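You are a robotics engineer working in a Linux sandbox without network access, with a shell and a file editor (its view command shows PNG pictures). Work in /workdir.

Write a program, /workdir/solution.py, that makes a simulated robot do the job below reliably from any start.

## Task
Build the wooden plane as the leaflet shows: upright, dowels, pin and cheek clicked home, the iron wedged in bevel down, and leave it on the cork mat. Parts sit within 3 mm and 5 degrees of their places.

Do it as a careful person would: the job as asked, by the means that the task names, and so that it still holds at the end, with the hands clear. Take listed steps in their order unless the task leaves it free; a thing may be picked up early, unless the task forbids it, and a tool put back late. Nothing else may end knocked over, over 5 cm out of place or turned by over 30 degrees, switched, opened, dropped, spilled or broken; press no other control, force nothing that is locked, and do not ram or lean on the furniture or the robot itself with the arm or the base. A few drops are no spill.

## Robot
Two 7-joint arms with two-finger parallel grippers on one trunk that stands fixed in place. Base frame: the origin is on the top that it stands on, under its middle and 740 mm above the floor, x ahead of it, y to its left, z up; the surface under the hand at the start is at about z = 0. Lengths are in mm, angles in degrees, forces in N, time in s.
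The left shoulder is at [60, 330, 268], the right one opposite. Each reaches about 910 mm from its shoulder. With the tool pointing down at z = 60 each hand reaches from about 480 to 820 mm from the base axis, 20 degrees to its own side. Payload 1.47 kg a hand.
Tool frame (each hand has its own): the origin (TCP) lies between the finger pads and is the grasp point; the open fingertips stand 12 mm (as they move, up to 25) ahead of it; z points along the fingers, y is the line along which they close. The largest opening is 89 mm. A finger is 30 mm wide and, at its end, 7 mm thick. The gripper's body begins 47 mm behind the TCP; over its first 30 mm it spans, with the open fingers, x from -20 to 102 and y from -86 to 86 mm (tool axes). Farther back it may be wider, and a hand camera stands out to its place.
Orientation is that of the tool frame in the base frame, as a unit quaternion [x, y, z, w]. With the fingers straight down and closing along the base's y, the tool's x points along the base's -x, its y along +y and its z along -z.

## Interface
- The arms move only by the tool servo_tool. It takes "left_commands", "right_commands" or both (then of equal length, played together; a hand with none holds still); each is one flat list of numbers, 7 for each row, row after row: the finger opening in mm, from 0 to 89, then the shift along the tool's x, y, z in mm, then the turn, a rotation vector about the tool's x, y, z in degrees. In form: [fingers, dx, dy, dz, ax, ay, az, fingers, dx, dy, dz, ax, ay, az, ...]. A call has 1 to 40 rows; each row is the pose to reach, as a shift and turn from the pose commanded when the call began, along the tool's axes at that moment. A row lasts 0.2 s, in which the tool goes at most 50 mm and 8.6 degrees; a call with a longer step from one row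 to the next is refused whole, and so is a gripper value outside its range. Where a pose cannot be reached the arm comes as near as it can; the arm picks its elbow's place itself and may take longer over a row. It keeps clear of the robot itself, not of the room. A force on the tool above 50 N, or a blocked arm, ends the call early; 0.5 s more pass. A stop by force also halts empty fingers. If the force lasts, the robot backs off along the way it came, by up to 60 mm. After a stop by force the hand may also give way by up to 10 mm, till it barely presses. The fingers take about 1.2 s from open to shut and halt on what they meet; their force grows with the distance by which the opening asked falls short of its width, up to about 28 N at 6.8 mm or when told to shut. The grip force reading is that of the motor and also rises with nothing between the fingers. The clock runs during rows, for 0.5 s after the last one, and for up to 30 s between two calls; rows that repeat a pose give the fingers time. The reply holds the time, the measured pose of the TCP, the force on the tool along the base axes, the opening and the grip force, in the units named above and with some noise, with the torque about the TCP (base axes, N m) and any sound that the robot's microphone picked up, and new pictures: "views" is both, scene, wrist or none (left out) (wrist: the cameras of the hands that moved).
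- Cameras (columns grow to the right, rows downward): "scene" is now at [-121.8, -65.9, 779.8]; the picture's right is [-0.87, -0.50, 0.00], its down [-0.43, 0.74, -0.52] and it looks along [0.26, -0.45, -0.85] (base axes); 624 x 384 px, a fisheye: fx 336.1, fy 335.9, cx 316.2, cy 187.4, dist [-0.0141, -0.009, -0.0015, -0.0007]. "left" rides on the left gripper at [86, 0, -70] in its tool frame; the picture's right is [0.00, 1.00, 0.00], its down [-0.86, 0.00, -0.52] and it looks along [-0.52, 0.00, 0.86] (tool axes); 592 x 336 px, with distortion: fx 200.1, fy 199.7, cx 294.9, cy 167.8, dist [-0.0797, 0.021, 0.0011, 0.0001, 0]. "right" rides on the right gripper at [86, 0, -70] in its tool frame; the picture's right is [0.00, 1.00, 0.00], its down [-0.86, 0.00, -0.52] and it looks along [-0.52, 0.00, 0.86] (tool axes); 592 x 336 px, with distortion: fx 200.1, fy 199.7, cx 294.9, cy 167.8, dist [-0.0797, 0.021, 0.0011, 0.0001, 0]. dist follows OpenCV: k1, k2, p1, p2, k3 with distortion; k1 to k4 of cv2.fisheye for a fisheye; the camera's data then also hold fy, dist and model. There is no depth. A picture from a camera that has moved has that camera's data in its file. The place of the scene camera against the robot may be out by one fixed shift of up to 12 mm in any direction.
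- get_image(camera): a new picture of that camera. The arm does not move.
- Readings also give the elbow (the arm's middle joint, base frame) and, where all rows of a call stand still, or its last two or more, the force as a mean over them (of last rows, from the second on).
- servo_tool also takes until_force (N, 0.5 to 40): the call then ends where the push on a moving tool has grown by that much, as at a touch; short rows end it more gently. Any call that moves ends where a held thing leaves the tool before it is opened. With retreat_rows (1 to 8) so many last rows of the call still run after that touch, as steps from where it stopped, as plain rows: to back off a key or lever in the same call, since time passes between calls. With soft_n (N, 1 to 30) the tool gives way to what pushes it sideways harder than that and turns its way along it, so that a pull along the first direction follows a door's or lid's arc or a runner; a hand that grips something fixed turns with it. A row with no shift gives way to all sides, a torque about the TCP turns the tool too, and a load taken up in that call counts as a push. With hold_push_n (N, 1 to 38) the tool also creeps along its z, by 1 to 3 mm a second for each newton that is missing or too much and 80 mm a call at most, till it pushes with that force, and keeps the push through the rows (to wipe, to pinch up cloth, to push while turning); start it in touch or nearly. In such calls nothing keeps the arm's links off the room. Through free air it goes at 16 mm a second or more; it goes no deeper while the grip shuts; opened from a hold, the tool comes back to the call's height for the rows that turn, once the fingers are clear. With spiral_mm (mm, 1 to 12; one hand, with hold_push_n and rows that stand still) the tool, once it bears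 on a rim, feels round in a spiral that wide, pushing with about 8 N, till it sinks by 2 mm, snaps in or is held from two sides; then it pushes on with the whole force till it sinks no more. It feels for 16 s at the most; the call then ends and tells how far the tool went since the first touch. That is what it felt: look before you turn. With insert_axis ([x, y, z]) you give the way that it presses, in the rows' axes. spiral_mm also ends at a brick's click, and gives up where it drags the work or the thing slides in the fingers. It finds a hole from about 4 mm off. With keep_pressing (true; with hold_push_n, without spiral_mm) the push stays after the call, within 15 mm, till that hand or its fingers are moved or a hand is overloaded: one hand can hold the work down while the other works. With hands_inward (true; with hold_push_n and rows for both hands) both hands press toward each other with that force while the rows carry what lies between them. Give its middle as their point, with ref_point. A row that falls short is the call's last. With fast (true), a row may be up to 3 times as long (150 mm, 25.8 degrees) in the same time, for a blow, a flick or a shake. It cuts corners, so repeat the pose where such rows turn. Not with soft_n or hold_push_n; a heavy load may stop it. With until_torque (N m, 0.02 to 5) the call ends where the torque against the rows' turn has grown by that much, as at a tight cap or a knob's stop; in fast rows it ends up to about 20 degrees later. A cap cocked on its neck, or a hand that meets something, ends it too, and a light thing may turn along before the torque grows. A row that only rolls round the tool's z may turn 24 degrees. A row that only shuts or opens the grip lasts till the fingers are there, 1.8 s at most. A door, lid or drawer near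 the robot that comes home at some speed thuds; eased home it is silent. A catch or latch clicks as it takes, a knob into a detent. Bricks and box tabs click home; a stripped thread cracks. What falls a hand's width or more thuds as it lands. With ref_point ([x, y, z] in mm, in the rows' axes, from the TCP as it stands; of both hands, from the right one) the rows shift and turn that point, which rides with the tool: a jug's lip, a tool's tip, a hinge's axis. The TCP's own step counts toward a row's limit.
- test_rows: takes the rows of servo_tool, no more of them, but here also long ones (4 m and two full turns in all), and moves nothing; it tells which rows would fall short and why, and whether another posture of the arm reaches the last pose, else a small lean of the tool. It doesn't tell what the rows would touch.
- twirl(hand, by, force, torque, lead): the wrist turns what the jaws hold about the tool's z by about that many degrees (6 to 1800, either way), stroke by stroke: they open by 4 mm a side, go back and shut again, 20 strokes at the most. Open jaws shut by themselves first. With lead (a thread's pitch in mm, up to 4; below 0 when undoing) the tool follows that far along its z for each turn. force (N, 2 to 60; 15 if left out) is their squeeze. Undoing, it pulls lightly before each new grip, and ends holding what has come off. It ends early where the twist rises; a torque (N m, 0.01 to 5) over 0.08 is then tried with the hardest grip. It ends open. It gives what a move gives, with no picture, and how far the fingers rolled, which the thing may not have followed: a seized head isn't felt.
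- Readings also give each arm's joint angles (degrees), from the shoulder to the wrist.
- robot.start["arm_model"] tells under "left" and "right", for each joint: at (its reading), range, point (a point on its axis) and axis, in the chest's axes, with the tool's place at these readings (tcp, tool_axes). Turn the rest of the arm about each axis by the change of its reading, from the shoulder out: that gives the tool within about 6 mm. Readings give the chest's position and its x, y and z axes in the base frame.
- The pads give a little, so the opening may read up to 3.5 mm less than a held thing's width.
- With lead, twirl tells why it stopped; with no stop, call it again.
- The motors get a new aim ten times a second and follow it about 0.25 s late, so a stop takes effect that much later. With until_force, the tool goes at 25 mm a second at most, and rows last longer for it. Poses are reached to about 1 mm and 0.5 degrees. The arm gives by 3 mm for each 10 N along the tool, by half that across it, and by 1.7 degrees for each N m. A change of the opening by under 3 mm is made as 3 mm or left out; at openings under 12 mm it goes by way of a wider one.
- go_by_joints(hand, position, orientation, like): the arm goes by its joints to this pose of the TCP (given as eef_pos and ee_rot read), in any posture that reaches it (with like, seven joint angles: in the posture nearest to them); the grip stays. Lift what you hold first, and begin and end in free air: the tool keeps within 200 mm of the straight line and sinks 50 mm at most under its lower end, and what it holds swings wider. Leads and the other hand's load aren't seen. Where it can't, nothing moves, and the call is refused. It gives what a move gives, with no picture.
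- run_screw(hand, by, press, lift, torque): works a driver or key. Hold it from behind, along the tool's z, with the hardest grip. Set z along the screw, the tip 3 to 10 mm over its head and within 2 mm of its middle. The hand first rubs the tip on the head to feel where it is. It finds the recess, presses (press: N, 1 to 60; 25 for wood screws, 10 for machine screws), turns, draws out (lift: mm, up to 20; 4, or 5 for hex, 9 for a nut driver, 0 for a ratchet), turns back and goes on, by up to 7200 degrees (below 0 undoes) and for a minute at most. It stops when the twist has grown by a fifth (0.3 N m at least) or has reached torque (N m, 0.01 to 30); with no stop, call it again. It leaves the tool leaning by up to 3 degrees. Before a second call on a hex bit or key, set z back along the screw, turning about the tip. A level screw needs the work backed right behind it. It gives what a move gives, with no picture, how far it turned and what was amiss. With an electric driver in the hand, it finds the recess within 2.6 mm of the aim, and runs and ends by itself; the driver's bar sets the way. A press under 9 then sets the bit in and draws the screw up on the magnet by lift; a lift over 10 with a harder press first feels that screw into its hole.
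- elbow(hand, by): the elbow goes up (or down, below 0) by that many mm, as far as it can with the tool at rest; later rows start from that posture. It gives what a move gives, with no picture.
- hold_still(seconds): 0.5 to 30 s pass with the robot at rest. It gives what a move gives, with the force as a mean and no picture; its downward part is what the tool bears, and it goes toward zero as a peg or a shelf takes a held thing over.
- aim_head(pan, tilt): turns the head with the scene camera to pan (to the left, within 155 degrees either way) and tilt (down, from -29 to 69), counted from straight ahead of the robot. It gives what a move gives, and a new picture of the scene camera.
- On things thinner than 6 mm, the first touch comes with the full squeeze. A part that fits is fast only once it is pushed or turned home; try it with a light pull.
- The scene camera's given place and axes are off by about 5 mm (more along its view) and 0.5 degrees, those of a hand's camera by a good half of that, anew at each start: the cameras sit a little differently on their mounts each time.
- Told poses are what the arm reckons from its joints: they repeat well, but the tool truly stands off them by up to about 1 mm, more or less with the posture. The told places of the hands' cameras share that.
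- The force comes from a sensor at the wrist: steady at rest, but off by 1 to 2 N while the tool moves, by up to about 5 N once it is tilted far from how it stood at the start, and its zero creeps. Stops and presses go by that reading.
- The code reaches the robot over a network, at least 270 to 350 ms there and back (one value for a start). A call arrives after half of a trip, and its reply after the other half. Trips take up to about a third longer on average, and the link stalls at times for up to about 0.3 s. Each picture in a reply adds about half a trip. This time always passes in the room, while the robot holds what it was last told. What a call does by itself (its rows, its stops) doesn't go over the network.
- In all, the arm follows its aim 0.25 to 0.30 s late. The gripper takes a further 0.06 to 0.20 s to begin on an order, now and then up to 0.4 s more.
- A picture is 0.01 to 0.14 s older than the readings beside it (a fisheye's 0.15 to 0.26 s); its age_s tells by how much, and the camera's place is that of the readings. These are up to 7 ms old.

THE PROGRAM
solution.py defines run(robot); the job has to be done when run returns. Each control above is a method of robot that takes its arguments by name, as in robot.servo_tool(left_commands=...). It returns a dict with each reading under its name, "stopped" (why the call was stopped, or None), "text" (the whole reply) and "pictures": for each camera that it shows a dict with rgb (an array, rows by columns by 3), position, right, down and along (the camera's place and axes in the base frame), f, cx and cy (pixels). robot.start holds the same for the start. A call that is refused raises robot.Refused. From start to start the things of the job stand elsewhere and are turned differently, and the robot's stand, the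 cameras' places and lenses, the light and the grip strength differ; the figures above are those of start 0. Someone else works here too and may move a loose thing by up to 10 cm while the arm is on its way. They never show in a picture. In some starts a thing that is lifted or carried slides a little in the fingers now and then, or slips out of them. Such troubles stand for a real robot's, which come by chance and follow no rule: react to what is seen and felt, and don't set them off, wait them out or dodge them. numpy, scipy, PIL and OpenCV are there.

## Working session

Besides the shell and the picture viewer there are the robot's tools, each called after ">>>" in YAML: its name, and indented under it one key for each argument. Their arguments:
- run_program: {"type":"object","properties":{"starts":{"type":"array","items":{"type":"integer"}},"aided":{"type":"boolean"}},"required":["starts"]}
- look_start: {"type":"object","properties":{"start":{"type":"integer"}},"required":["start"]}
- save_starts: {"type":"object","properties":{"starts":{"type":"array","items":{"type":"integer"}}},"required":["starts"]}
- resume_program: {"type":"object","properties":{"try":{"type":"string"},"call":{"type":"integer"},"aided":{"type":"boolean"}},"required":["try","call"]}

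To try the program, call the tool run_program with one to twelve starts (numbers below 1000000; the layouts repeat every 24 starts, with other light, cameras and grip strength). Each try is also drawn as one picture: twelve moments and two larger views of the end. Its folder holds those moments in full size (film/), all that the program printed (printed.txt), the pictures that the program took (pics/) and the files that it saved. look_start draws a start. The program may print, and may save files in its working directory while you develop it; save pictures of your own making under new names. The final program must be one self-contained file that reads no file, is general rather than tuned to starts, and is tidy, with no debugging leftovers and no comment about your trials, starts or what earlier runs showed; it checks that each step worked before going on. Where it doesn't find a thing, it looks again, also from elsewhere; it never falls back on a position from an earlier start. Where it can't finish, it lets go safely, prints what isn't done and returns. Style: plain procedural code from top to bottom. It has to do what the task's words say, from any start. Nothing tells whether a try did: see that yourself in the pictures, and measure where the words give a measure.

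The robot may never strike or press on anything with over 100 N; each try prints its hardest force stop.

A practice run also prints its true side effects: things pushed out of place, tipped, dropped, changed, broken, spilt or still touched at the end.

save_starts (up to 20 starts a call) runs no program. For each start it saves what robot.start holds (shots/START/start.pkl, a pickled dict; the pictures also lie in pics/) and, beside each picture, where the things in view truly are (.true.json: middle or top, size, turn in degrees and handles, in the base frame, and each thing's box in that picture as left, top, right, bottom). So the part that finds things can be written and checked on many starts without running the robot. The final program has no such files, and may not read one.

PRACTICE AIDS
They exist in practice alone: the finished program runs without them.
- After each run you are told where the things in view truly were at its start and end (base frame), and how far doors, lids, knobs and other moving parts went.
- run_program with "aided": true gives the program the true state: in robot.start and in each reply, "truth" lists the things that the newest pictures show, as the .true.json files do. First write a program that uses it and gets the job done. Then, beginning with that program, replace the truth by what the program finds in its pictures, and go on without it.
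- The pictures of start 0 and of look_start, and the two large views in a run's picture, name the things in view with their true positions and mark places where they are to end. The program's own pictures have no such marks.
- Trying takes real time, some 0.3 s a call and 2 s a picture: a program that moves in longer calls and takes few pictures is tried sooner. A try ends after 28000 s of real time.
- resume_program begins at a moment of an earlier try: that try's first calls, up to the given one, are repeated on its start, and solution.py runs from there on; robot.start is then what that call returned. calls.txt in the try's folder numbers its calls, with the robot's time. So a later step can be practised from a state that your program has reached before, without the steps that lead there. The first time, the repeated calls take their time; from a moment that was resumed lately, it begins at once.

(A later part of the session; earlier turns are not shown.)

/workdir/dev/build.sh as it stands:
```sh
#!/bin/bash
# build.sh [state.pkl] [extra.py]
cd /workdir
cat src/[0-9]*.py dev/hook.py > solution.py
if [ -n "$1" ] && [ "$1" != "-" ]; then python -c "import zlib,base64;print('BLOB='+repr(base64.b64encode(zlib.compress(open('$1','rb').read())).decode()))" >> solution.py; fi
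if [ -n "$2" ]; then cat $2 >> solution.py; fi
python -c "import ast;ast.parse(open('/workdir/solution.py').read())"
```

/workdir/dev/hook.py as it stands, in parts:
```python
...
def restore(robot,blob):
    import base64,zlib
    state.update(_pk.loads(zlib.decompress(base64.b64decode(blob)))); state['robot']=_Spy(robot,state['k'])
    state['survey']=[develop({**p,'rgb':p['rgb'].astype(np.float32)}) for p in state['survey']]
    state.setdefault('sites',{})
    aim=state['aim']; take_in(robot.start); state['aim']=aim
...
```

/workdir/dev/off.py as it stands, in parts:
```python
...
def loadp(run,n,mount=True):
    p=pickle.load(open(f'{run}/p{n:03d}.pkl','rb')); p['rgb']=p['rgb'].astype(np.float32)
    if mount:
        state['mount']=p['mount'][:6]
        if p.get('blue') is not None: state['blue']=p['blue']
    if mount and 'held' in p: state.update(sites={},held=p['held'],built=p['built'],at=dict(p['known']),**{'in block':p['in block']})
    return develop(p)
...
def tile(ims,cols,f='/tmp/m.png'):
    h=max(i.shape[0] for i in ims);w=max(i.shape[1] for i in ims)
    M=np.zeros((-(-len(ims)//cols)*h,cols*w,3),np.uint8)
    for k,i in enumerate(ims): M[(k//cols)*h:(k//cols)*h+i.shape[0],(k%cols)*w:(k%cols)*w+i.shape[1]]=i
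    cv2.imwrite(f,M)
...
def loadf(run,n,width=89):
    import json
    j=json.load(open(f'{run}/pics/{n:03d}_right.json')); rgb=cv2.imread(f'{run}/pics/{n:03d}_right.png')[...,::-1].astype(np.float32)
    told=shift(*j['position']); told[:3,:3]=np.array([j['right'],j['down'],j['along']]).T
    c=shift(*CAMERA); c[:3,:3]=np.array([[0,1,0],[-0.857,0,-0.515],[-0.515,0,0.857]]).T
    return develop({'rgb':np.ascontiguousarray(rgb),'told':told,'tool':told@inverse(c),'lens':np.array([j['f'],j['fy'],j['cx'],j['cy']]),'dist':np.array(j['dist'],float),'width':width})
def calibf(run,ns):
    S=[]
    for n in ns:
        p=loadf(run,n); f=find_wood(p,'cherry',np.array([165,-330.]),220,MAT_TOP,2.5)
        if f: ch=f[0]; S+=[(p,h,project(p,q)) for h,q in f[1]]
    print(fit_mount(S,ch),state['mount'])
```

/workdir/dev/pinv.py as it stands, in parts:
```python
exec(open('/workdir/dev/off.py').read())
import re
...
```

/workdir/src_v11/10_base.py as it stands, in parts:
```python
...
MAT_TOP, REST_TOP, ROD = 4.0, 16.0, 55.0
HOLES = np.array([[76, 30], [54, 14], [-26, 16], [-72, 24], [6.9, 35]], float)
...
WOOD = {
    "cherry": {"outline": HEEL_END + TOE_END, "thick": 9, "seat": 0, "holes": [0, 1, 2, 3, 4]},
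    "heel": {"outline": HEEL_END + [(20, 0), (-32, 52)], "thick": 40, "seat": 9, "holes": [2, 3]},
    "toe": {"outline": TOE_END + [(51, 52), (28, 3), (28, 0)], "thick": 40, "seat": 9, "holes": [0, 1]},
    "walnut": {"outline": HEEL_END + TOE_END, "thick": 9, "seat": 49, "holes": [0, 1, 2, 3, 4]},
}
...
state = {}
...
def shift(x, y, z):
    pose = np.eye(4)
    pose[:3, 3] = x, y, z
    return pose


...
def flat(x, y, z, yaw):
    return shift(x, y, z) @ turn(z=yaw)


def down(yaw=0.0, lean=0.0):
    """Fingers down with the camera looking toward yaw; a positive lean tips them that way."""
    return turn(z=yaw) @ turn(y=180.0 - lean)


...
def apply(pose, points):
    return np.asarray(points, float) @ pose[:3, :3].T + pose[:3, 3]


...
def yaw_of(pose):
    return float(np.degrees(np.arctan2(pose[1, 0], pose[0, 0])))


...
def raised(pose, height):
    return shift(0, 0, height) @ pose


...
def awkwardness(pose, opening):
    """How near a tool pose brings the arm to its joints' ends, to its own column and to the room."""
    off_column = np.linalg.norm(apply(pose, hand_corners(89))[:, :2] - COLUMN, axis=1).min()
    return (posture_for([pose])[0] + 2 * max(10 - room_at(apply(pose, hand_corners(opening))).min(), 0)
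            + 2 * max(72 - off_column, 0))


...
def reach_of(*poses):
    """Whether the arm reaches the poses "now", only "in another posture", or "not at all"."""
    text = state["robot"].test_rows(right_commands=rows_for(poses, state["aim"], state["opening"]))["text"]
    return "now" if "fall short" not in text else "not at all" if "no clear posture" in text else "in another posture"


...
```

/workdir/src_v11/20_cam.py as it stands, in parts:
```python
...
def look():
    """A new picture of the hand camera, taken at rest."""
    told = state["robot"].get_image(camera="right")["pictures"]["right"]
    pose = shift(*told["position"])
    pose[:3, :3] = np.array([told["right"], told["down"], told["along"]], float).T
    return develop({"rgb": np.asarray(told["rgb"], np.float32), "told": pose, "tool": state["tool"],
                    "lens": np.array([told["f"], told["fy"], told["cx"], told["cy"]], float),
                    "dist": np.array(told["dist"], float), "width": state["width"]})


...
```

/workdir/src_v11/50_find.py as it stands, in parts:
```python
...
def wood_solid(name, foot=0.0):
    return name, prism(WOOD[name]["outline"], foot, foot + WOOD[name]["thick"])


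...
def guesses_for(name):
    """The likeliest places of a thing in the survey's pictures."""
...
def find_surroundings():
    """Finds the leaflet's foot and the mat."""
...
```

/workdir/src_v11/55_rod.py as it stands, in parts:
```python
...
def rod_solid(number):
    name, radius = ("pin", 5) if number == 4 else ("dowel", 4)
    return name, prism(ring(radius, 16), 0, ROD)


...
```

>>> run_program:
  starts: [288,289,290,291,292,293,294,295,296,297,298,299]

```text
start 288: the program ran to its end; ended at 714 s after 350 calls; force stops 0; side effects: none; picture: runs/084_start288/film.png
truly, at the start (base frame, mm): cork mat top [165.0, -330.0, 4.0], turned -90.0 degrees; cherry plane cheek middle [193.0, -329.0, 9.0], turned -100.0 degrees; heel block middle [172.0, -112.0, 20.0], turned -115.0 degrees; toe block middle [80.0, -119.0, 20.0], turned -89.0 degrees; thick plane iron middle [243.0, -558.0, 18.0], turned -104.0 degrees; plane wedge middle [175.0, -542.0, 21.0], turned -104.0 degrees; plane dowel middle [280.0, -42.0, 36.0], turned -89.0 degrees; plane dowel middle [280.0, -76.0, 36.0], turned -89.0 degrees; plane dowel middle [281.0, -144.0, 36.0], turned -89.0 degrees; plane dowel middle [281.0, -178.0, 36.0], turned -89.0 degrees; brass cross pin middle [280.0, -110.0, 36.0], turned -89.0 degrees; walnut plane cheek middle [22.0, -527.0, 5.0], turned -72.0 degrees; ribbed rest middle [209.0, -550.0, 8.0], turned -104.0 degrees; dowel block middle [280.0, -110.0, 12.0], turned -89.0 degrees; wooden plane leaflet middle [440.0, -332.0, 133.0], turned -97.0 degrees; raised panel middle [225.0, 108.0, 9.0], turned -90.0 degrees
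truly, at the end (base frame, mm): cork mat top [165.0, -330.0, 4.0], turned -90.0 degrees; cherry plane cheek middle [277.0, -332.0, 30.0], turned -90.0 degrees; heel block middle [253.0, -294.0, 30.0], turned -90.0 degrees; toe block middle [253.0, -393.0, 30.0], turned -90.0 degrees; thick plane iron middle [253.0, -313.0, 46.0], turned -90.0 degrees; plane wedge middle [254.0, -318.0, 51.0], turned -90.0 degrees; brass cross pin middle [251.0, -339.0, 39.0], turned -90.0 degrees; walnut plane cheek middle [228.0, -332.0, 30.0], turned -90.0 degrees; wooden plane leaflet middle [440.0, -332.0, 133.0], turned -97.0 degrees; dowel block middle [282.0, -110.0, 12.0], turned -89.0 degrees; ribbed rest middle [209.0, -550.0, 8.0], turned -104.0 degrees; panelled door leaflet middle [479.0, 420.0, 133.0], turned -90.0 degrees; raised panel middle [225.0, 200.0, 9.0], turned -90.0 degrees; raised panel middle [225.0, 108.0, 9.0], turned -90.0 degrees
The plane is built.

start 289: the program ran to its end; ended at 724 s after 360 calls; force stops 0; side effects: none; picture: runs/084_start289/film.png
truly, at the start (base frame, mm): cork mat top [165.0, -330.0, 4.0], turned -90.0 degrees; cherry plane cheek middle [222.0, -339.0, 9.0], turned -90.0 degrees; heel block middle [200.0, -125.0, 20.0], turned -85.0 degrees; toe block middle [5.0, -156.0, 20.0], turned -73.0 degrees; thick plane iron middle [313.0, -581.0, 18.0], turned -104.0 degrees; plane wedge middle [245.0, -564.0, 21.0], turned -104.0 degrees; plane dowel middle [273.0, -31.0, 36.0], turned -86.0 degrees; plane dowel middle [276.0, -65.0, 36.0], turned -86.0 degrees; plane dowel middle [281.0, -133.0, 36.0], turned -86.0 degrees; plane dowel middle [283.0, -167.0, 36.0], turned -86.0 degrees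; brass cross pin middle [278.0, -99.0, 36.0], turned -86.0 degrees; walnut plane cheek middle [113.0, -615.0, 5.0], turned -87.0 degrees; wooden plane leaflet middle [455.0, -259.0, 133.0], turned -100.0 degrees; dowel block middle [278.0, -99.0, 12.0], turned -86.0 degrees; ribbed rest middle [279.0, -573.0, 8.0], turned -104.0 degrees; raised panel middle [225.0, 108.0, 9.0], turned -90.0 degrees
truly, at the end (base frame, mm): cork mat top [165.0, -330.0, 4.0], turned -90.0 degrees; cherry plane cheek middle [279.0, -333.0, 30.0], turned -91.0 degrees; heel block middle [255.0, -294.0, 30.0], turned -91.0 degrees; toe block middle [253.0, -394.0, 30.0], turned -91.0 degrees; thick plane iron middle [256.0, -313.0, 46.0], turned -91.0 degrees; plane wedge middle [255.0, -318.0, 51.0], turned -91.0 degrees; brass cross pin middle [253.0, -339.0, 39.0], turned -91.0 degrees; walnut plane cheek middle [230.0, -332.0, 30.0], turned -91.0 degrees; wooden plane leaflet middle [455.0, -259.0, 133.0], turned -100.0 degrees; dowel block middle [281.0, -99.0, 12.0], turned -86.0 degrees; ribbed rest middle [281.0, -573.0, 8.0], turned -104.0 degrees; panelled door leaflet middle [479.0, 420.0, 133.0], turned -90.0 degrees; raised panel middle [225.0, 200.0, 9.0], turned -90.0 degrees; raised panel middle [225.0, 108.0, 9.0], turned -90.0 degrees
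The plane is built.

start 290: the program ran to its end; ended at 909 s after 430 calls; force stops 0; side effects: none; picture: runs/084_start290/film.png
truly, at the start (base frame, mm): cork mat top [165.0, -330.0, 4.0], turned -90.0 degrees; cherry plane cheek middle [210.0, -329.0, 9.0], turned -94.0 degrees; heel block middle [191.0, -115.0, 20.0], turned -82.0 degrees; toe block middle [53.0, -147.0, 20.0], turned -92.0 degrees; thick plane iron middle [255.0, -586.0, 18.0], turned -90.0 degrees; plane wedge middle [185.0, -586.0, 21.0], turned -90.0 degrees; plane dowel middle [288.0, -26.0, 36.0], turned -97.0 degrees; plane dowel middle [284.0, -59.0, 36.0], turned -97.0 degrees; plane dowel middle [275.0, -127.0, 36.0], turned -97.0 degrees; plane dowel middle [270.0, -160.0, 36.0], turned -97.0 degrees; brass cross pin middle [279.0, -93.0, 36.0], turned -97.0 degrees; walnut plane cheek middle [73.0, -600.0, 5.0], turned -80.0 degrees; ribbed rest middle [220.0, -586.0, 8.0], turned -90.0 degrees; dowel block middle [279.0, -93.0, 12.0], turned -97.0 degrees; wooden plane leaflet middle [508.0, -321.0, 133.0], turned -94.0 degrees; raised panel middle [225.0, 108.0, 9.0], turned -90.0 degrees
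truly, at the end (base frame, mm): cork mat top [165.0, -330.0, 4.0], turned -90.0 degrees; cherry plane cheek middle [276.0, -335.0, 30.0], turned -90.0 degrees; heel block middle [252.0, -297.0, 30.0], turned -90.0 degrees; toe block middle [252.0, -396.0, 30.0], turned -90.0 degrees; thick plane iron middle [251.0, -315.0, 46.0], turned -90.0 degrees; plane wedge middle [252.0, -321.0, 52.0], turned -89.0 degrees; brass cross pin middle [250.0, -342.0, 39.0], turned -90.0 degrees; walnut plane cheek middle [227.0, -335.0, 30.0], turned -90.0 degrees; wooden plane leaflet middle [508.0, -321.0, 133.0], turned -94.0 degrees; dowel block middle [279.0, -93.0, 12.0], turned -98.0 degrees; ribbed rest middle [220.0, -586.0, 8.0], turned -90.0 degrees; panelled door leaflet middle [479.0, 420.0, 133.0], turned -90.0 degrees; raised panel middle [225.0, 200.0, 9.0], turned -90.0 degrees; raised panel middle [225.0, 108.0, 9.0], turned -90.0 degrees
Could not click in the first dowel: the part has slid in the fingers.
Could not click in the first dowel: the part slipped out of the fingers.
Could not put in the iron: the part has slid in the fingers.
The plane is built.

start 291: the program ran to its end; ended at 964 s after 496 calls; force stops 0; side effects: none; picture: runs/084_start291/film.png
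truly, at the start (base frame, mm): cork mat top [165.0, -330.0, 4.0], turned -90.0 degrees; cherry plane cheek middle [184.0, -338.0, 9.0], turned -82.0 degrees; heel block middle [149.0, -89.0, 20.0], turned -97.0 degrees; toe block middle [37.0, -136.0, 20.0], turned -85.0 degrees; thick plane iron middle [263.0, -568.0, 18.0], turned -116.0 degrees; plane dowel middle [330.0, -11.0, 36.0], turned -104.0 degrees; plane dowel middle [322.0, -44.0, 36.0], turned -104.0 degrees; plane dowel middle [305.0, -110.0, 36.0], turned -104.0 degrees; plane dowel middle [297.0, -143.0, 36.0], turned -104.0 degrees; brass cross pin middle [313.0, -77.0, 36.0], turned -104.0 degrees; walnut plane cheek middle [62.0, -617.0, 5.0], turned -71.0 degrees; wooden plane leaflet middle [499.0, -374.0, 133.0], turned -94.0 degrees; dowel block middle [313.0, -77.0, 12.0], turned -104.0 degrees; ribbed rest middle [232.0, -552.0, 8.0], turned -116.0 degrees; raised panel middle [225.0, 108.0, 9.0], turned -90.0 degrees; raised panel middle [225.0, 200.0, 9.0], turned -90.0 degrees
truly, at the end (base frame, mm): cork mat top [165.0, -330.0, 4.0], turned -90.0 degrees; cherry plane cheek middle [276.0, -334.0, 30.0], turned -90.0 degrees; heel block middle [251.0, -296.0, 30.0], turned -90.0 degrees; toe block middle [252.0, -395.0, 30.0], turned -90.0 degrees; thick plane iron middle [250.0, -315.0, 46.0], turned -90.0 degrees; plane wedge middle [250.0, -320.0, 51.0], turned -89.0 degrees; plane dowel middle [249.0, -262.0, 28.0], turned -90.0 degrees; plane dowel middle [250.0, -308.0, 20.0], turned -90.0 degrees; brass cross pin middle [250.0, -341.0, 39.0], turned -89.0 degrees; walnut plane cheek middle [227.0, -334.0, 30.0], turned -90.0 degrees; wooden plane leaflet middle [499.0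, -374.0, 133.0], turned -94.0 degrees; ribbed rest middle [232.0, -552.0, 8.0], turned -116.0 degrees; dowel block middle [312.0, -76.0, 12.0], turned -104.0 degrees; panelled door leaflet middle [479.0, 420.0, 133.0], turned -90.0 degrees; raised panel middle [225.0, 200.0, 9.0], turned -90.0 degrees; raised panel middle [225.0, 108.0, 9.0], turned -90.0 degrees
Could not lay out the cherry cheek: the fingers met something on their way down.
Could not fit the heel block: the part slipped out of the fingers.
Could not fit the toe block: the part has slid in the fingers.
Could not fit the toe block: the part slipped out of the fingers.
The plane is built.

start 292: the program ran to its end; ended at 734 s after 370 calls; force stops 0; side effects: none; picture: runs/084_start292/film.png
truly, at the start (base frame, mm): cork mat top [165.0, -330.0, 4.0], turned -90.0 degrees; cherry plane cheek middle [223.0, -336.0, 9.0], turned -91.0 degrees; heel block middle [142.0, -94.0, 20.0], turned -83.0 degrees; toe block middle [56.0, -136.0, 20.0], turned -64.0 degrees; thick plane iron middle [246.0, -566.0, 18.0], turned -72.0 degrees; plane dowel middle [329.0, -144.0, 36.0], turned -67.0 degrees; plane dowel middle [342.0, -175.0, 36.0], turned -67.0 degrees; brass cross pin middle [316.0, -112.0, 36.0], turned -67.0 degrees; walnut plane cheek middle [0.0, -573.0, 5.0], turned -94.0 degrees; wooden plane leaflet middle [454.0, -451.0, 133.0], turned -77.0 degrees; dowel block middle [316.0, -112.0, 12.0], turned -67.0 degrees; ribbed rest middle [213.0, -577.0, 8.0], turned -72.0 degrees; raised panel middle [225.0, 108.0, 9.0], turned -90.0 degrees; raised panel middle [225.0, 200.0, 9.0], turned -90.0 degrees
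truly, at the end (base frame, mm): cork mat top [165.0, -330.0, 4.0], turned -90.0 degrees; cherry plane cheek middle [277.0, -336.0, 30.0], turned -90.0 degrees; heel block middle [253.0, -298.0, 30.0], turned -90.0 degrees; toe block middle [252.0, -397.0, 30.0], turned -90.0 degrees; thick plane iron middle [254.0, -316.0, 46.0], turned -90.0 degrees; plane wedge middle [253.0, -321.0, 51.0], turned -90.0 degrees; plane dowel middle [251.0, -390.0, 18.0], turned -90.0 degrees; plane dowel middle [251.0, -412.0, 34.0], turned -90.0 degrees; brass cross pin middle [251.0, -342.0, 39.0], turned -90.0 degrees; walnut plane cheek middle [228.0, -336.0, 30.0], turned -90.0 degrees; wooden plane leaflet middle [454.0, -451.0, 133.0], turned -77.0 degrees; dowel block middle [313.0, -114.0, 12.0], turned -67.0 degrees; ribbed rest middle [213.0, -577.0, 8.0], turned -72.0 degrees; panelled door leaflet middle [479.0, 420.0, 133.0], turned -90.0 degrees; raised panel middle [225.0, 200.0, 9.0], turned -90.0 degrees; raised panel middle [225.0, 108.0, 9.0], turned -90.0 degrees
The plane is built.

start 293: the program ran to its end; ended at 1401 s after 770 calls; force stops 0; side effects: none; picture: runs/084_start293/film.png
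truly, at the start (base frame, mm): cork mat top [165.0, -330.0, 4.0], turned -90.0 degrees; cherry plane cheek middle [186.0, -332.0, 9.0], turned -89.0 degrees; heel block middle [151.0, -114.0, 20.0], turned -91.0 degrees; toe block middle [45.0, -136.0, 20.0], turned -76.0 degrees; thick plane iron middle [239.0, -528.0, 18.0], turned -76.0 degrees; plane wedge middle [171.0, -545.0, 21.0], turned -76.0 degrees; plane dowel middle [220.0, 19.0, 36.0], turned -83.0 degrees; plane dowel middle [224.0, -14.0, 36.0], turned -83.0 degrees; plane dowel middle [232.0, -82.0, 36.0], turned -83.0 degrees; plane dowel middle [236.0, -116.0, 36.0], turned -83.0 degrees; brass cross pin middle [228.0, -48.0, 36.0], turned -83.0 degrees; walnut plane cheek middle [35.0, -552.0, 5.0], turned -66.0 degrees; ribbed rest middle [205.0, -537.0, 8.0], turned -76.0 degrees; dowel block middle [228.0, -48.0, 12.0], turned -83.0 degrees; raised panel middle [225.0, 108.0, 9.0], turned -90.0 degrees
truly, at the end (base frame, mm): cork mat top [165.0, -330.0, 4.0], turned -90.0 degrees; cherry plane cheek middle [215.0, -332.0, 30.0], turned -81.0 degrees; heel block middle [185.0, -299.0, 30.0], turned -81.0 degrees; toe block middle [200.0, -397.0, 30.0], turned -81.0 degrees; thick plane iron middle [239.0, -528.0, 18.0], turned -76.0 degrees; plane wedge middle [171.0, -545.0, 21.0], turned -76.0 degrees; brass cross pin middle [190.0, -343.0, 39.0], turned -81.0 degrees; walnut plane cheek middle [166.0, -340.0, 30.0], turned -81.0 degrees; wooden plane leaflet middle [468.0, -403.0, 133.0], turned -102.0 degrees; ribbed rest middle [205.0, -537.0, 8.0], turned -76.0 degrees; dowel block middle [230.0, -48.0, 12.0], turned -83.0 degrees; panelled door leaflet middle [479.0, 420.0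, 133.0], turned -90.0 degrees; raised panel middle [225.0, 200.0, 9.0], turned -90.0 degrees; raised panel middle [225.0, 108.0, 9.0], turned -90.0 degrees
Could not roll the body upright: the body did not roll onto its sole.
Could not set the body square on the mat: the upright was not found within reach.
Could not set the body square on the mat: the upright was not found within reach.
Could not set the body square on the mat: the upright was not found within reach.
Could not set the body square on the mat: the upright was not found within reach.
Could not set the body square on the mat: the upright was not found within reach.
Could not set the body square on the mat: the upright was not found within reach.
Could not set the body square on the mat: the upright was not found within reach.
Could not set the body square on the mat: the upright was not found within reach.
Could not set the body square on the mat: the upright was not found within reach.
Could not set the body square on the mat: the upright was not found within reach.
Could not set the body square on the mat: the upright was not found within reach.
Could not set the body square on the mat: the upright was not found within reach.
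Not done: set the body square on the mat; put in the iron; wedge the iron in.

start 294: the program ran to its end; ended at 729 s after 359 calls; force stops 0; side effects: none; picture: runs/084_start294/film.png
truly, at the start (base frame, mm): cork mat top [165.0, -330.0, 4.0], turned -90.0 degrees; cherry plane cheek middle [208.0, -334.0, 9.0], turned -92.0 degrees; heel block middle [161.0, -96.0, 20.0], turned -88.0 degrees; toe block middle [14.0, -115.0, 20.0], turned -85.0 degrees; thick plane iron middle [263.0, -583.0, 18.0], turned -99.0 degrees; plane wedge middle [194.0, -572.0, 21.0], turned -99.0 degrees; plane dowel middle [231.0, -36.0, 36.0], turned -77.0 degrees; plane dowel middle [239.0, -69.0, 36.0], turned -77.0 degrees; plane dowel middle [254.0, -135.0, 36.0], turned -77.0 degrees; plane dowel middle [261.0, -168.0, 36.0], turned -77.0 degrees; brass cross pin middle [246.0, -102.0, 36.0], turned -77.0 degrees; walnut plane cheek middle [33.0, -604.0, 5.0], turned -91.0 degrees; dowel block middle [246.0, -102.0, 12.0], turned -77.0 degrees; ribbed rest middle [229.0, -578.0, 8.0], turned -99.0 degrees; raised panel middle [225.0, 108.0, 9.0], turned -90.0 degrees; wooden plane leaflet middle [438.0, -376.0, 133.0], turned -96.0 degrees
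truly, at the end (base frame, mm): cork mat top [165.0, -330.0, 4.0], turned -90.0 degrees; cherry plane cheek middle [277.0, -335.0, 30.0], turned -91.0 degrees; heel block middle [253.0, -296.0, 30.0], turned -91.0 degrees; toe block middle [252.0, -395.0, 30.0], turned -91.0 degrees; thick plane iron middle [252.0, -315.0, 46.0], turned -91.0 degrees; plane wedge middle [253.0, -320.0, 52.0], turned -90.0 degrees; plane dowel middle [252.0, -308.0, 20.0], turned -91.0 degrees; plane dowel middle [251.0, -388.0, 18.0], turned -91.0 degrees; plane dowel middle [250.0, -410.0, 34.0], turned -91.0 degrees; brass cross pin middle [251.0, -341.0, 39.0], turned -91.0 degrees; walnut plane cheek middle [228.0, -334.0, 30.0], turned -91.0 degrees; wooden plane leaflet middle [438.0, -376.0, 133.0], turned -96.0 degrees; dowel block middle [247.0, -102.0, 12.0], turned -77.0 degrees; ribbed rest middle [229.0, -578.0, 8.0], turned -99.0 degrees; panelled door leaflet middle [479.0, 420.0, 133.0], turned -90.0 degrees; raised panel middle [225.0, 200.0, 9.0], turned -90.0 degrees
The plane is built.

start 295: the program ran to its end; ended at 959 s after 470 calls; force stops 0; side effects: none; picture: runs/084_start295/film.png
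truly, at the start (base frame, mm): cork mat top [165.0, -330.0, 4.0], turned -90.0 degrees; cherry plane cheek middle [224.0, -335.0, 9.0], turned -79.0 degrees; heel block middle [175.0, -120.0, 20.0], turned -105.0 degrees; toe block middle [63.0, -88.0, 20.0], turned -94.0 degrees; thick plane iron middle [277.0, -597.0, 18.0], turned -109.0 degrees; plane wedge middle [211.0, -575.0, 21.0], turned -109.0 degrees; plane dowel middle [270.0, -77.0, 36.0], turned -92.0 degrees; plane dowel middle [268.0, -145.0, 36.0], turned -92.0 degrees; plane dowel middle [267.0, -179.0, 36.0], turned -92.0 degrees; brass cross pin middle [269.0, -111.0, 36.0], turned -92.0 degrees; walnut plane cheek middle [54.0, -595.0, 5.0], turned -99.0 degrees; wooden plane leaflet middle [451.0, -280.0, 133.0], turned -83.0 degrees; ribbed rest middle [244.0, -586.0, 8.0], turned -109.0 degrees; dowel block middle [269.0, -111.0, 12.0], turned -92.0 degrees; raised panel middle [225.0, 108.0, 9.0], turned -90.0 degrees
truly, at the end (base frame, mm): cork mat top [165.0, -330.0, 4.0], turned -90.0 degrees; cherry plane cheek middle [277.0, -332.0, 30.0], turned -91.0 degrees; heel block middle [253.0, -293.0, 30.0], turned -91.0 degrees; toe block middle [251.0, -393.0, 30.0], turned -91.0 degrees; thick plane iron middle [252.0, -312.0, 46.0], turned -91.0 degrees; plane wedge middle [254.0, -316.0, 52.0], turned -91.0 degrees; brass cross pin middle [251.0, -338.0, 39.0], turned -91.0 degrees; walnut plane cheek middle [228.0, -331.0, 30.0], turned -91.0 degrees; wooden plane leaflet middle [451.0, -280.0, 133.0], turned -83.0 degrees; dowel block middle [269.0, -112.0, 12.0], turned -92.0 degrees; ribbed rest middle [244.0, -586.0, 8.0], turned -109.0 degrees; panelled door leaflet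 middle [479.0, 420.0, 133.0], turned -90.0 degrees; raised panel middle [225.0, 200.0, 9.0], turned -90.0 degrees; raised panel middle [225.0, 108.0, 9.0], turned -90.0 degrees
Could not fit the toe block: the part slipped out of the fingers.
Could not roll the body upright: the body did not roll onto its sole.
The plane is built.

start 296: the program ran to its end; ended at 801 s after 400 calls; force stops 0; side effects: none; picture: runs/084_start296/film.png
truly, at the start (base frame, mm): cork mat top [165.0, -330.0, 4.0], turned -90.0 degrees; cherry plane cheek middle [193.0, -333.0, 9.0], turned -82.0 degrees; heel block middle [184.0, -85.0, 20.0], turned -95.0 degrees; toe block middle [108.0, -130.0, 20.0], turned -85.0 degrees; thick plane iron middle [286.0, -522.0, 18.0], turned -90.0 degrees; plane wedge middle [216.0, -522.0, 21.0], turned -90.0 degrees; plane dowel middle [279.0, -85.0, 36.0], turned -97.0 degrees; plane dowel middle [271.0, -152.0, 36.0], turned -97.0 degrees; plane dowel middle [267.0, -186.0, 36.0], turned -97.0 degrees; brass cross pin middle [275.0, -118.0, 36.0], turned -97.0 degrees; walnut plane cheek middle [98.0, -580.0, 5.0], turned -83.0 degrees; wooden plane leaflet middle [496.0, -277.0, 133.0], turned -86.0 degrees; dowel block middle [275.0, -118.0, 12.0], turned -97.0 degrees; raised panel middle [225.0, 108.0, 9.0], turned -90.0 degrees; ribbed rest middle [251.0, -522.0, 8.0], turned -90.0 degrees; raised panel middle [225.0, 200.0, 9.0], turned -90.0 degrees
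truly, at the end (base frame, mm): cork mat top [165.0, -330.0, 4.0], turned -90.0 degrees; cherry plane cheek middle [279.0, -338.0, 30.0], turned -91.0 degrees; heel block middle [255.0, -300.0, 30.0], turned -91.0 degrees; toe block middle [253.0, -399.0, 30.0], turned -91.0 degrees; thick plane iron middle [255.0, -318.0, 46.0], turned -91.0 degrees; plane wedge middle [255.0, -323.0, 51.0], turned -91.0 degrees; brass cross pin middle [252.0, -344.0, 39.0], turned -91.0 degrees; walnut plane cheek middle [229.0, -337.0, 30.0], turned -91.0 degrees; wooden plane leaflet middle [496.0, -277.0, 133.0], turned -86.0 degrees; ribbed rest middle [252.0, -522.0, 8.0], turned -90.0 degrees; dowel block middle [277.0, -118.0, 12.0], turned -97.0 degrees; panelled door leaflet middle [479.0, 420.0, 133.0], turned -90.0 degrees; raised panel middle [225.0, 200.0, 9.0], turned -90.0 degrees; raised panel middle [225.0, 108.0, 9.0], turned -90.0 degrees
The plane is built.

start 297: the program ran to its end; ended at 790 s after 373 calls; force stops 0; side effects: none; picture: runs/084_start297/film.png
truly, at the start (base frame, mm): cork mat top [165.0, -330.0, 4.0], turned -90.0 degrees; cherry plane cheek middle [168.0, -338.0, 9.0], turned -98.0 degrees; heel block middle [171.0, -124.0, 20.0], turned -88.0 degrees; toe block middle [45.0, -143.0, 20.0], turned -98.0 degrees; thick plane iron middle [234.0, -553.0, 18.0], turned -94.0 degrees; plane wedge middle [164.0, -548.0, 21.0], turned -94.0 degrees; plane dowel middle [303.0, -40.0, 36.0], turned -105.0 degrees; plane dowel middle [294.0, -73.0, 36.0], turned -105.0 degrees; plane dowel middle [277.0, -139.0, 36.0], turned -105.0 degrees; plane dowel middle [268.0, -172.0, 36.0], turned -105.0 degrees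; brass cross pin middle [285.0, -106.0, 36.0], turned -105.0 degrees; walnut plane cheek middle [24.0, -581.0, 5.0], turned -75.0 degrees; ribbed rest middle [199.0, -550.0, 8.0], turned -94.0 degrees; dowel block middle [285.0, -106.0, 12.0], turned -105.0 degrees; wooden plane leaflet middle [464.0, -370.0, 133.0], turned -96.0 degrees; raised panel middle [225.0, 108.0, 9.0], turned -90.0 degrees
truly, at the end (base frame, mm): cork mat top [165.0, -330.0, 4.0], turned -90.0 degrees; cherry plane cheek middle [277.0, -333.0, 30.0], turned -90.0 degrees; heel block middle [252.0, -295.0, 30.0], turned -90.0 degrees; toe block middle [253.0, -394.0, 30.0], turned -90.0 degrees; thick plane iron middle [251.0, -313.0, 46.0], turned -90.0 degrees; plane wedge middle [252.0, -318.0, 52.0], turned -89.0 degrees; brass cross pin middle [251.0, -340.0, 39.0], turned -90.0 degrees; walnut plane cheek middle [228.0, -333.0, 30.0], turned -90.0 degrees; wooden plane leaflet middle [464.0, -370.0, 133.0], turned -96.0 degrees; dowel block middle [285.0, -106.0, 12.0], turned -105.0 degrees; ribbed rest middle [199.0, -550.0, 8.0], turned -94.0 degrees; panelled door leaflet middle [479.0, 420.0, 133.0], turned -90.0 degrees; raised panel middle [225.0, 200.0, 9.0], turned -90.0 degrees; raised panel middle [225.0, 108.0, 9.0], turned -90.0 degrees
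The plane is built.

start 298: the program ran to its end; ended at 759 s after 387 calls; force stops 0; side effects: none; picture: runs/084_start298/film.png
truly, at the start (base frame, mm): cork mat top [165.0, -330.0, 4.0], turned -90.0 degrees; cherry plane cheek middle [182.0, -325.0, 9.0], turned -104.0 degrees; heel block middle [180.0, -80.0, 20.0], turned -77.0 degrees; toe block middle [28.0, -119.0, 20.0], turned -86.0 degrees; thick plane iron middle [331.0, -570.0, 18.0], turned -104.0 degrees; plane wedge middle [263.0, -554.0, 21.0], turned -104.0 degrees; plane dowel middle [282.0, -40.0, 36.0], turned -88.0 degrees; plane dowel middle [283.0, -74.0, 36.0], turned -88.0 degrees; plane dowel middle [286.0, -142.0, 36.0], turned -88.0 degrees; plane dowel middle [287.0, -176.0, 36.0], turned -88.0 degrees; brass cross pin middle [285.0, -108.0, 36.0], turned -88.0 degrees; walnut plane cheek middle [8.0, -569.0, 5.0], turned -78.0 degrees; wooden plane leaflet middle [465.0, -246.0, 133.0], turned -98.0 degrees; dowel block middle [285.0, -108.0, 12.0], turned -88.0 degrees; ribbed rest middle [297.0, -562.0, 8.0], turned -104.0 degrees; raised panel middle [225.0, 108.0, 9.0], turned -90.0 degrees
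truly, at the end (base frame, mm): cork mat top [165.0, -330.0, 4.0], turned -90.0 degrees; cherry plane cheek middle [280.0, -336.0, 30.0], turned -91.0 degrees; heel block middle [257.0, -297.0, 30.0], turned -91.0 degrees; toe block middle [254.0, -396.0, 30.0], turned -91.0 degrees; thick plane iron middle [257.0, -316.0, 46.0], turned -91.0 degrees; plane wedge middle [257.0, -321.0, 52.0], turned -91.0 degrees; brass cross pin middle [254.0, -342.0, 39.0], turned -91.0 degrees; walnut plane cheek middle [231.0, -335.0, 30.0], turned -91.0 degrees; wooden plane leaflet middle [465.0, -246.0, 133.0], turned -98.0 degrees; dowel block middle [284.0, -108.0, 12.0], turned -88.0 degrees; ribbed rest middle [297.0, -562.0, 8.0], turned -104.0 degrees; panelled door leaflet middle [479.0, 420.0, 133.0], turned -90.0 degrees; raised panel middle [225.0, 200.0, 9.0], turned -90.0 degrees; raised panel middle [225.0, 108.0, 9.0], turned -90.0 degrees
The plane is built.

start 299: the program ran to its end; ended at 2291 s after 1096 calls; force stops 0; side effects: none; picture: runs/084_start299/film.png
truly, at the start (base frame, mm): cork mat top [165.0, -330.0, 4.0], turned -90.0 degrees; cherry plane cheek middle [186.0, -331.0, 9.0], turned -88.0 degrees; heel block middle [166.0, -93.0, 20.0], turned -108.0 degrees; toe block middle [74.0, -80.0, 20.0], turned -77.0 degrees; thick plane iron middle [261.0, -550.0, 18.0], turned -87.0 degrees; plane wedge middle [191.0, -554.0, 21.0], turned -87.0 degrees; plane dowel middle [305.0, -45.0, 36.0], turned -94.0 degrees; plane dowel middle [303.0, -79.0, 36.0], turned -94.0 degrees; plane dowel middle [298.0, -147.0, 36.0], turned -94.0 degrees; plane dowel middle [296.0, -181.0, 36.0], turned -94.0 degrees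; brass cross pin middle [301.0, -113.0, 36.0], turned -94.0 degrees; walnut plane cheek middle [57.0, -589.0, 5.0], turned -71.0 degrees; ribbed rest middle [226.0, -552.0, 8.0], turned -87.0 degrees; dowel block middle [301.0, -113.0, 12.0], turned -94.0 degrees; wooden plane leaflet middle [475.0, -302.0, 133.0], turned -98.0 degrees; raised panel middle [225.0, 108.0, 9.0], turned -90.0 degrees
truly, at the end (base frame, mm): cork mat top [165.0, -330.0, 4.0], turned -90.0 degrees; cherry plane cheek middle [276.0, -333.0, 30.0], turned -90.0 degrees; heel block middle [251.0, -295.0, 30.0], turned -90.0 degrees; toe block middle [252.0, -394.0, 30.0], turned -90.0 degrees; thick plane iron middle [260.0, -550.0, 18.0], turned -86.0 degrees; plane wedge middle [191.0, -554.0, 21.0], turned -87.0 degrees; brass cross pin middle [250.0, -340.0, 39.0], turned -90.0 degrees; walnut plane cheek middle [227.0, -333.0, 30.0], turned -90.0 degrees; wooden plane leaflet middle [477.0, -302.0, 133.0], turned -98.0 degrees; dowel block middle [302.0, -113.0, 12.0], turned -95.0 degrees; ribbed rest middle [226.0, -552.0, 8.0], turned -87.0 degrees; panelled door leaflet middle [479.0, 420.0, 133.0], turned -90.0 degrees; raised panel middle [225.0, 200.0, 9.0], turned -90.0 degrees; raised panel middle [225.0, 108.0, 9.0], turned -90.0 degrees
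Could not put in the iron: the part slipped out of the fingers.
Could not put in the iron: the iron was not found within reach.
Could not put in the iron: the iron was not found within reach.
Could not put in the iron: the iron was not found within reach.
Could not put in the iron: the iron was not found within reach.
Could not put in the iron: the iron was not found within reach.
Could not put in the iron: the iron was not found within reach.
Could not put in the iron: the iron was not found within reach.
Could not put in the iron: the iron was not found within reach.
Could not put in the iron: the iron was not found within reach.
Could not put in the iron: the iron was not found within reach.
Could not put in the iron: the iron was not found within reach.
Not done: put in the iron; wedge the iron in.
```

```bash
cd /workdir && cat > /tmp/a.py <<'E'
exec(open('/workdir/dev/off.py').read())
import os
for run,lo,hi,out in(('runs/084_start293',300,420,'/tmp/m4.png'),('runs/084_start299',330,520,'/tmp/m5.png')):
    ns=sorted(int(f[:3]) for f in os.listdir(run+'/pics') if f.endswith('right.png') and f[3]=='_')
    sel=[n for n in ns if lo<n<hi]; print(sel)
    ims=[]
    for n in sel[:12] if '293' in run else sel[:12]:
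        im=cv2.imread(f'{run}/pics/{n:03d}_right.png')[:,70:520].copy(); cv2.putText(im,str(n),(3,14),0,0.5,(0,255,0),1); ims.append(im)
    tile(ims,4,out)
E
python /tmp/a.py
```

```text
[309, 313, 317, 324, 332, 336, 340, 348, 352, 354, 356, 358, 360, 367, 371, 373, 375, 377, 379, 389, 398, 400, 402, 404, 406, 413, 417, 419]
[337, 341, 346, 360, 364, 368, 372, 374, 376, 399, 403, 405, 407, 412, 414, 416, 418, 421, 423, 428, 435, 441, 443, 445, 448, 450, 455, 462, 467, 471, 474, 476, 478, 484, 486, 488, 490, 492, 494, 499, 507, 512, 514, 516, 518]
```

View /tmp/m4.png

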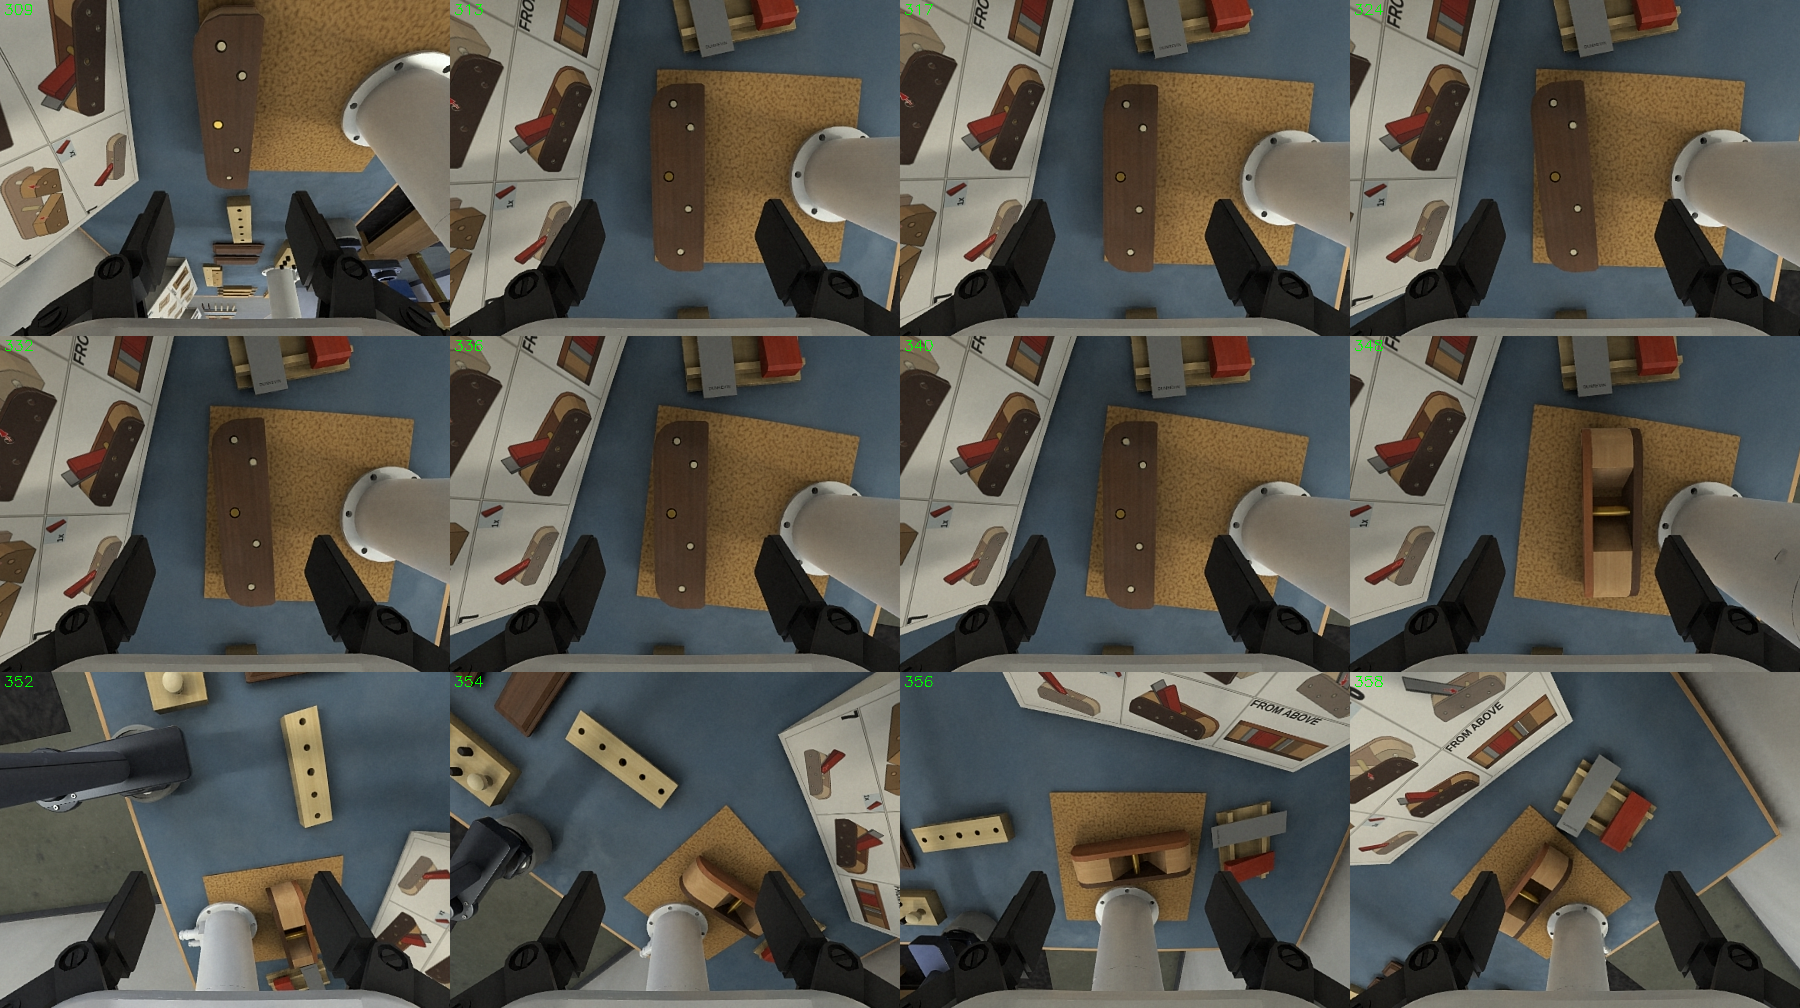

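View /tmp/m5.png

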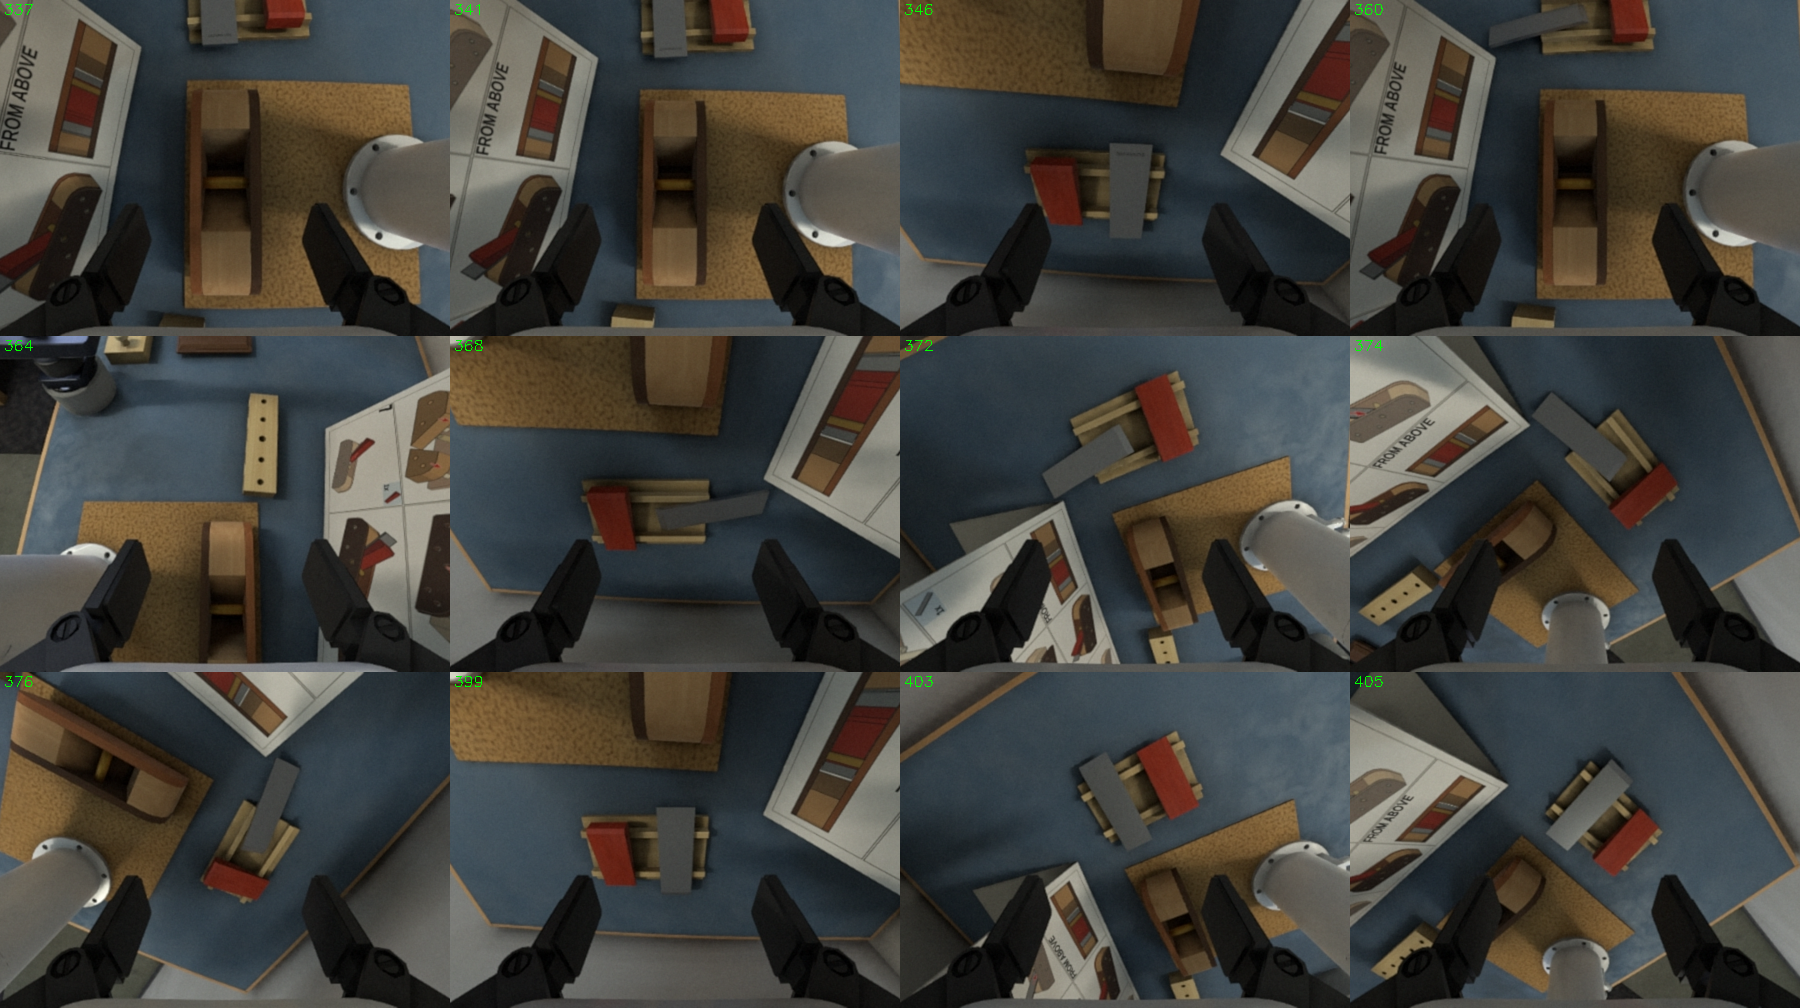

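```bash
cd /workdir && cat > dev/unres.py <<'E'
# python dev/unres.py RUN PICNO STEP 'python that adds to state' -> /tmp/blob.py ; resumes right after that picture's call
exec(open('/workdir/dev/off.py').read())
import os,zlib,base64
log=lambda *a:None
def truth_of(*a): return ''
run,pic,step='runs/'+sys.argv[1],int(sys.argv[2]),int(sys.argv[3])
ns=sorted(int(f.split('_')[0]) for f in os.listdir(run+'/pics') if f.endswith('right.png'))
calls=[l.split() for l in open(run+'/calls.txt') if 'get_image' in l]
call=calls[ns.index(pic)-1]
loadf(run,ns[1]); calibf(run,ns[2:7])
def travel(*a): return True
look=lambda: loadf(run,ns[7])
find_surroundings()
state.update(sites={},survey=[loadf(run,n) for n in ns[8:12]],tried=[],heard='',opening=89.0); state['in block']=set()
state['built']=[wood_solid('cherry')]+[(rod_solid(n)[0],apply(shift(*HOLES[n],3),rod_solid(n)[1])) for n in range(5)]+[wood_solid(n,WOOD[n]['seat']) for n in('heel','toe','walnut')]
state['at']['block']=guesses_for('block')[0]; state['at']['body']=state['at']['mat']@flat(68,0,MAT_TOP,-90)
P=lambda n: loadf(run,n)
state['aim']=state['let go']=P(pic)['tool']
exec(sys.argv[4])
d=dict(state); d.update(step=step-1,k=int(call[0]))
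d['survey']=[{**p,'rgb':p['rgb'].astype(np.uint8),'tint':None,'clear':None} for p in d['survey']]
open('/tmp/blob.py','w').write('BLOB=%r\n_restore=restore\ndef restore(robot,blob):\n    _restore(robot,blob); state["aim"]=state["tool"]\n'%base64.b64encode(zlib.compress(pickle.dumps(d))).decode())
print('resume',sys.argv[1],'call',call[0],call[1],{k:(v[:3,3].round(),round(yaw_of(v))) for k,v in state['at'].items()})
E
python dev/unres.py 084_start293 348 12 "state['at']['upright']=spot(P(348),'upright',flat(192,-335,4,-82))"; cp /tmp/blob.py /tmp/blob293.py
cat /tmp/blob293.py > /tmp/x4.py; cat >> /tmp/x4.py <<'E'
def run(robot):
    restore(robot,BLOB)
    G=[(x,yaw,lean) for x,yaw,lean in [(-20,180,-35),(-65,180,-35),(-65,180,-50),(-75,180,-50),(-65,0,35),(-65,0,50),(65,180,35),(65,180,50),(65,0,-35),(65,0,-50),(75,0,-50)]]
    for bx,yw in ((204,-90),(190,-81),(190,-99),(178,-90),(165,-90)):
        pose=flat(bx,-335,4,yw); o=[]
        for x,yaw,lean in G:
            t=pose@shift(x,0,42)@down(yaw,lean)
            o.append('%s:%d%s/%s'%((x,yaw,lean),min(awkwardness(t,68),999),reach_of(t)[0:3],reach_of(raised(t,70))[0:3]))
        log('MAP',bx,yw,' '.join(o))
E
dev/build.sh - /tmp/x4.py
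```

```text
0.12913982264144888 [-3.04  2.4   3.42 -0.47  0.06 -0.13]
resume 084_start293 call 304 587.4 {'leaflet': (array([ 376., -385.,    0.]), -101), 'mat': (array([ 167., -332.,    0.]), 0), 'block': (array([231., -50.,   0.]), -84), 'body': (array([ 235., -332.,    4.]), -90), 'upright': (array([ 192., -336.,    4.]), -81)}
```

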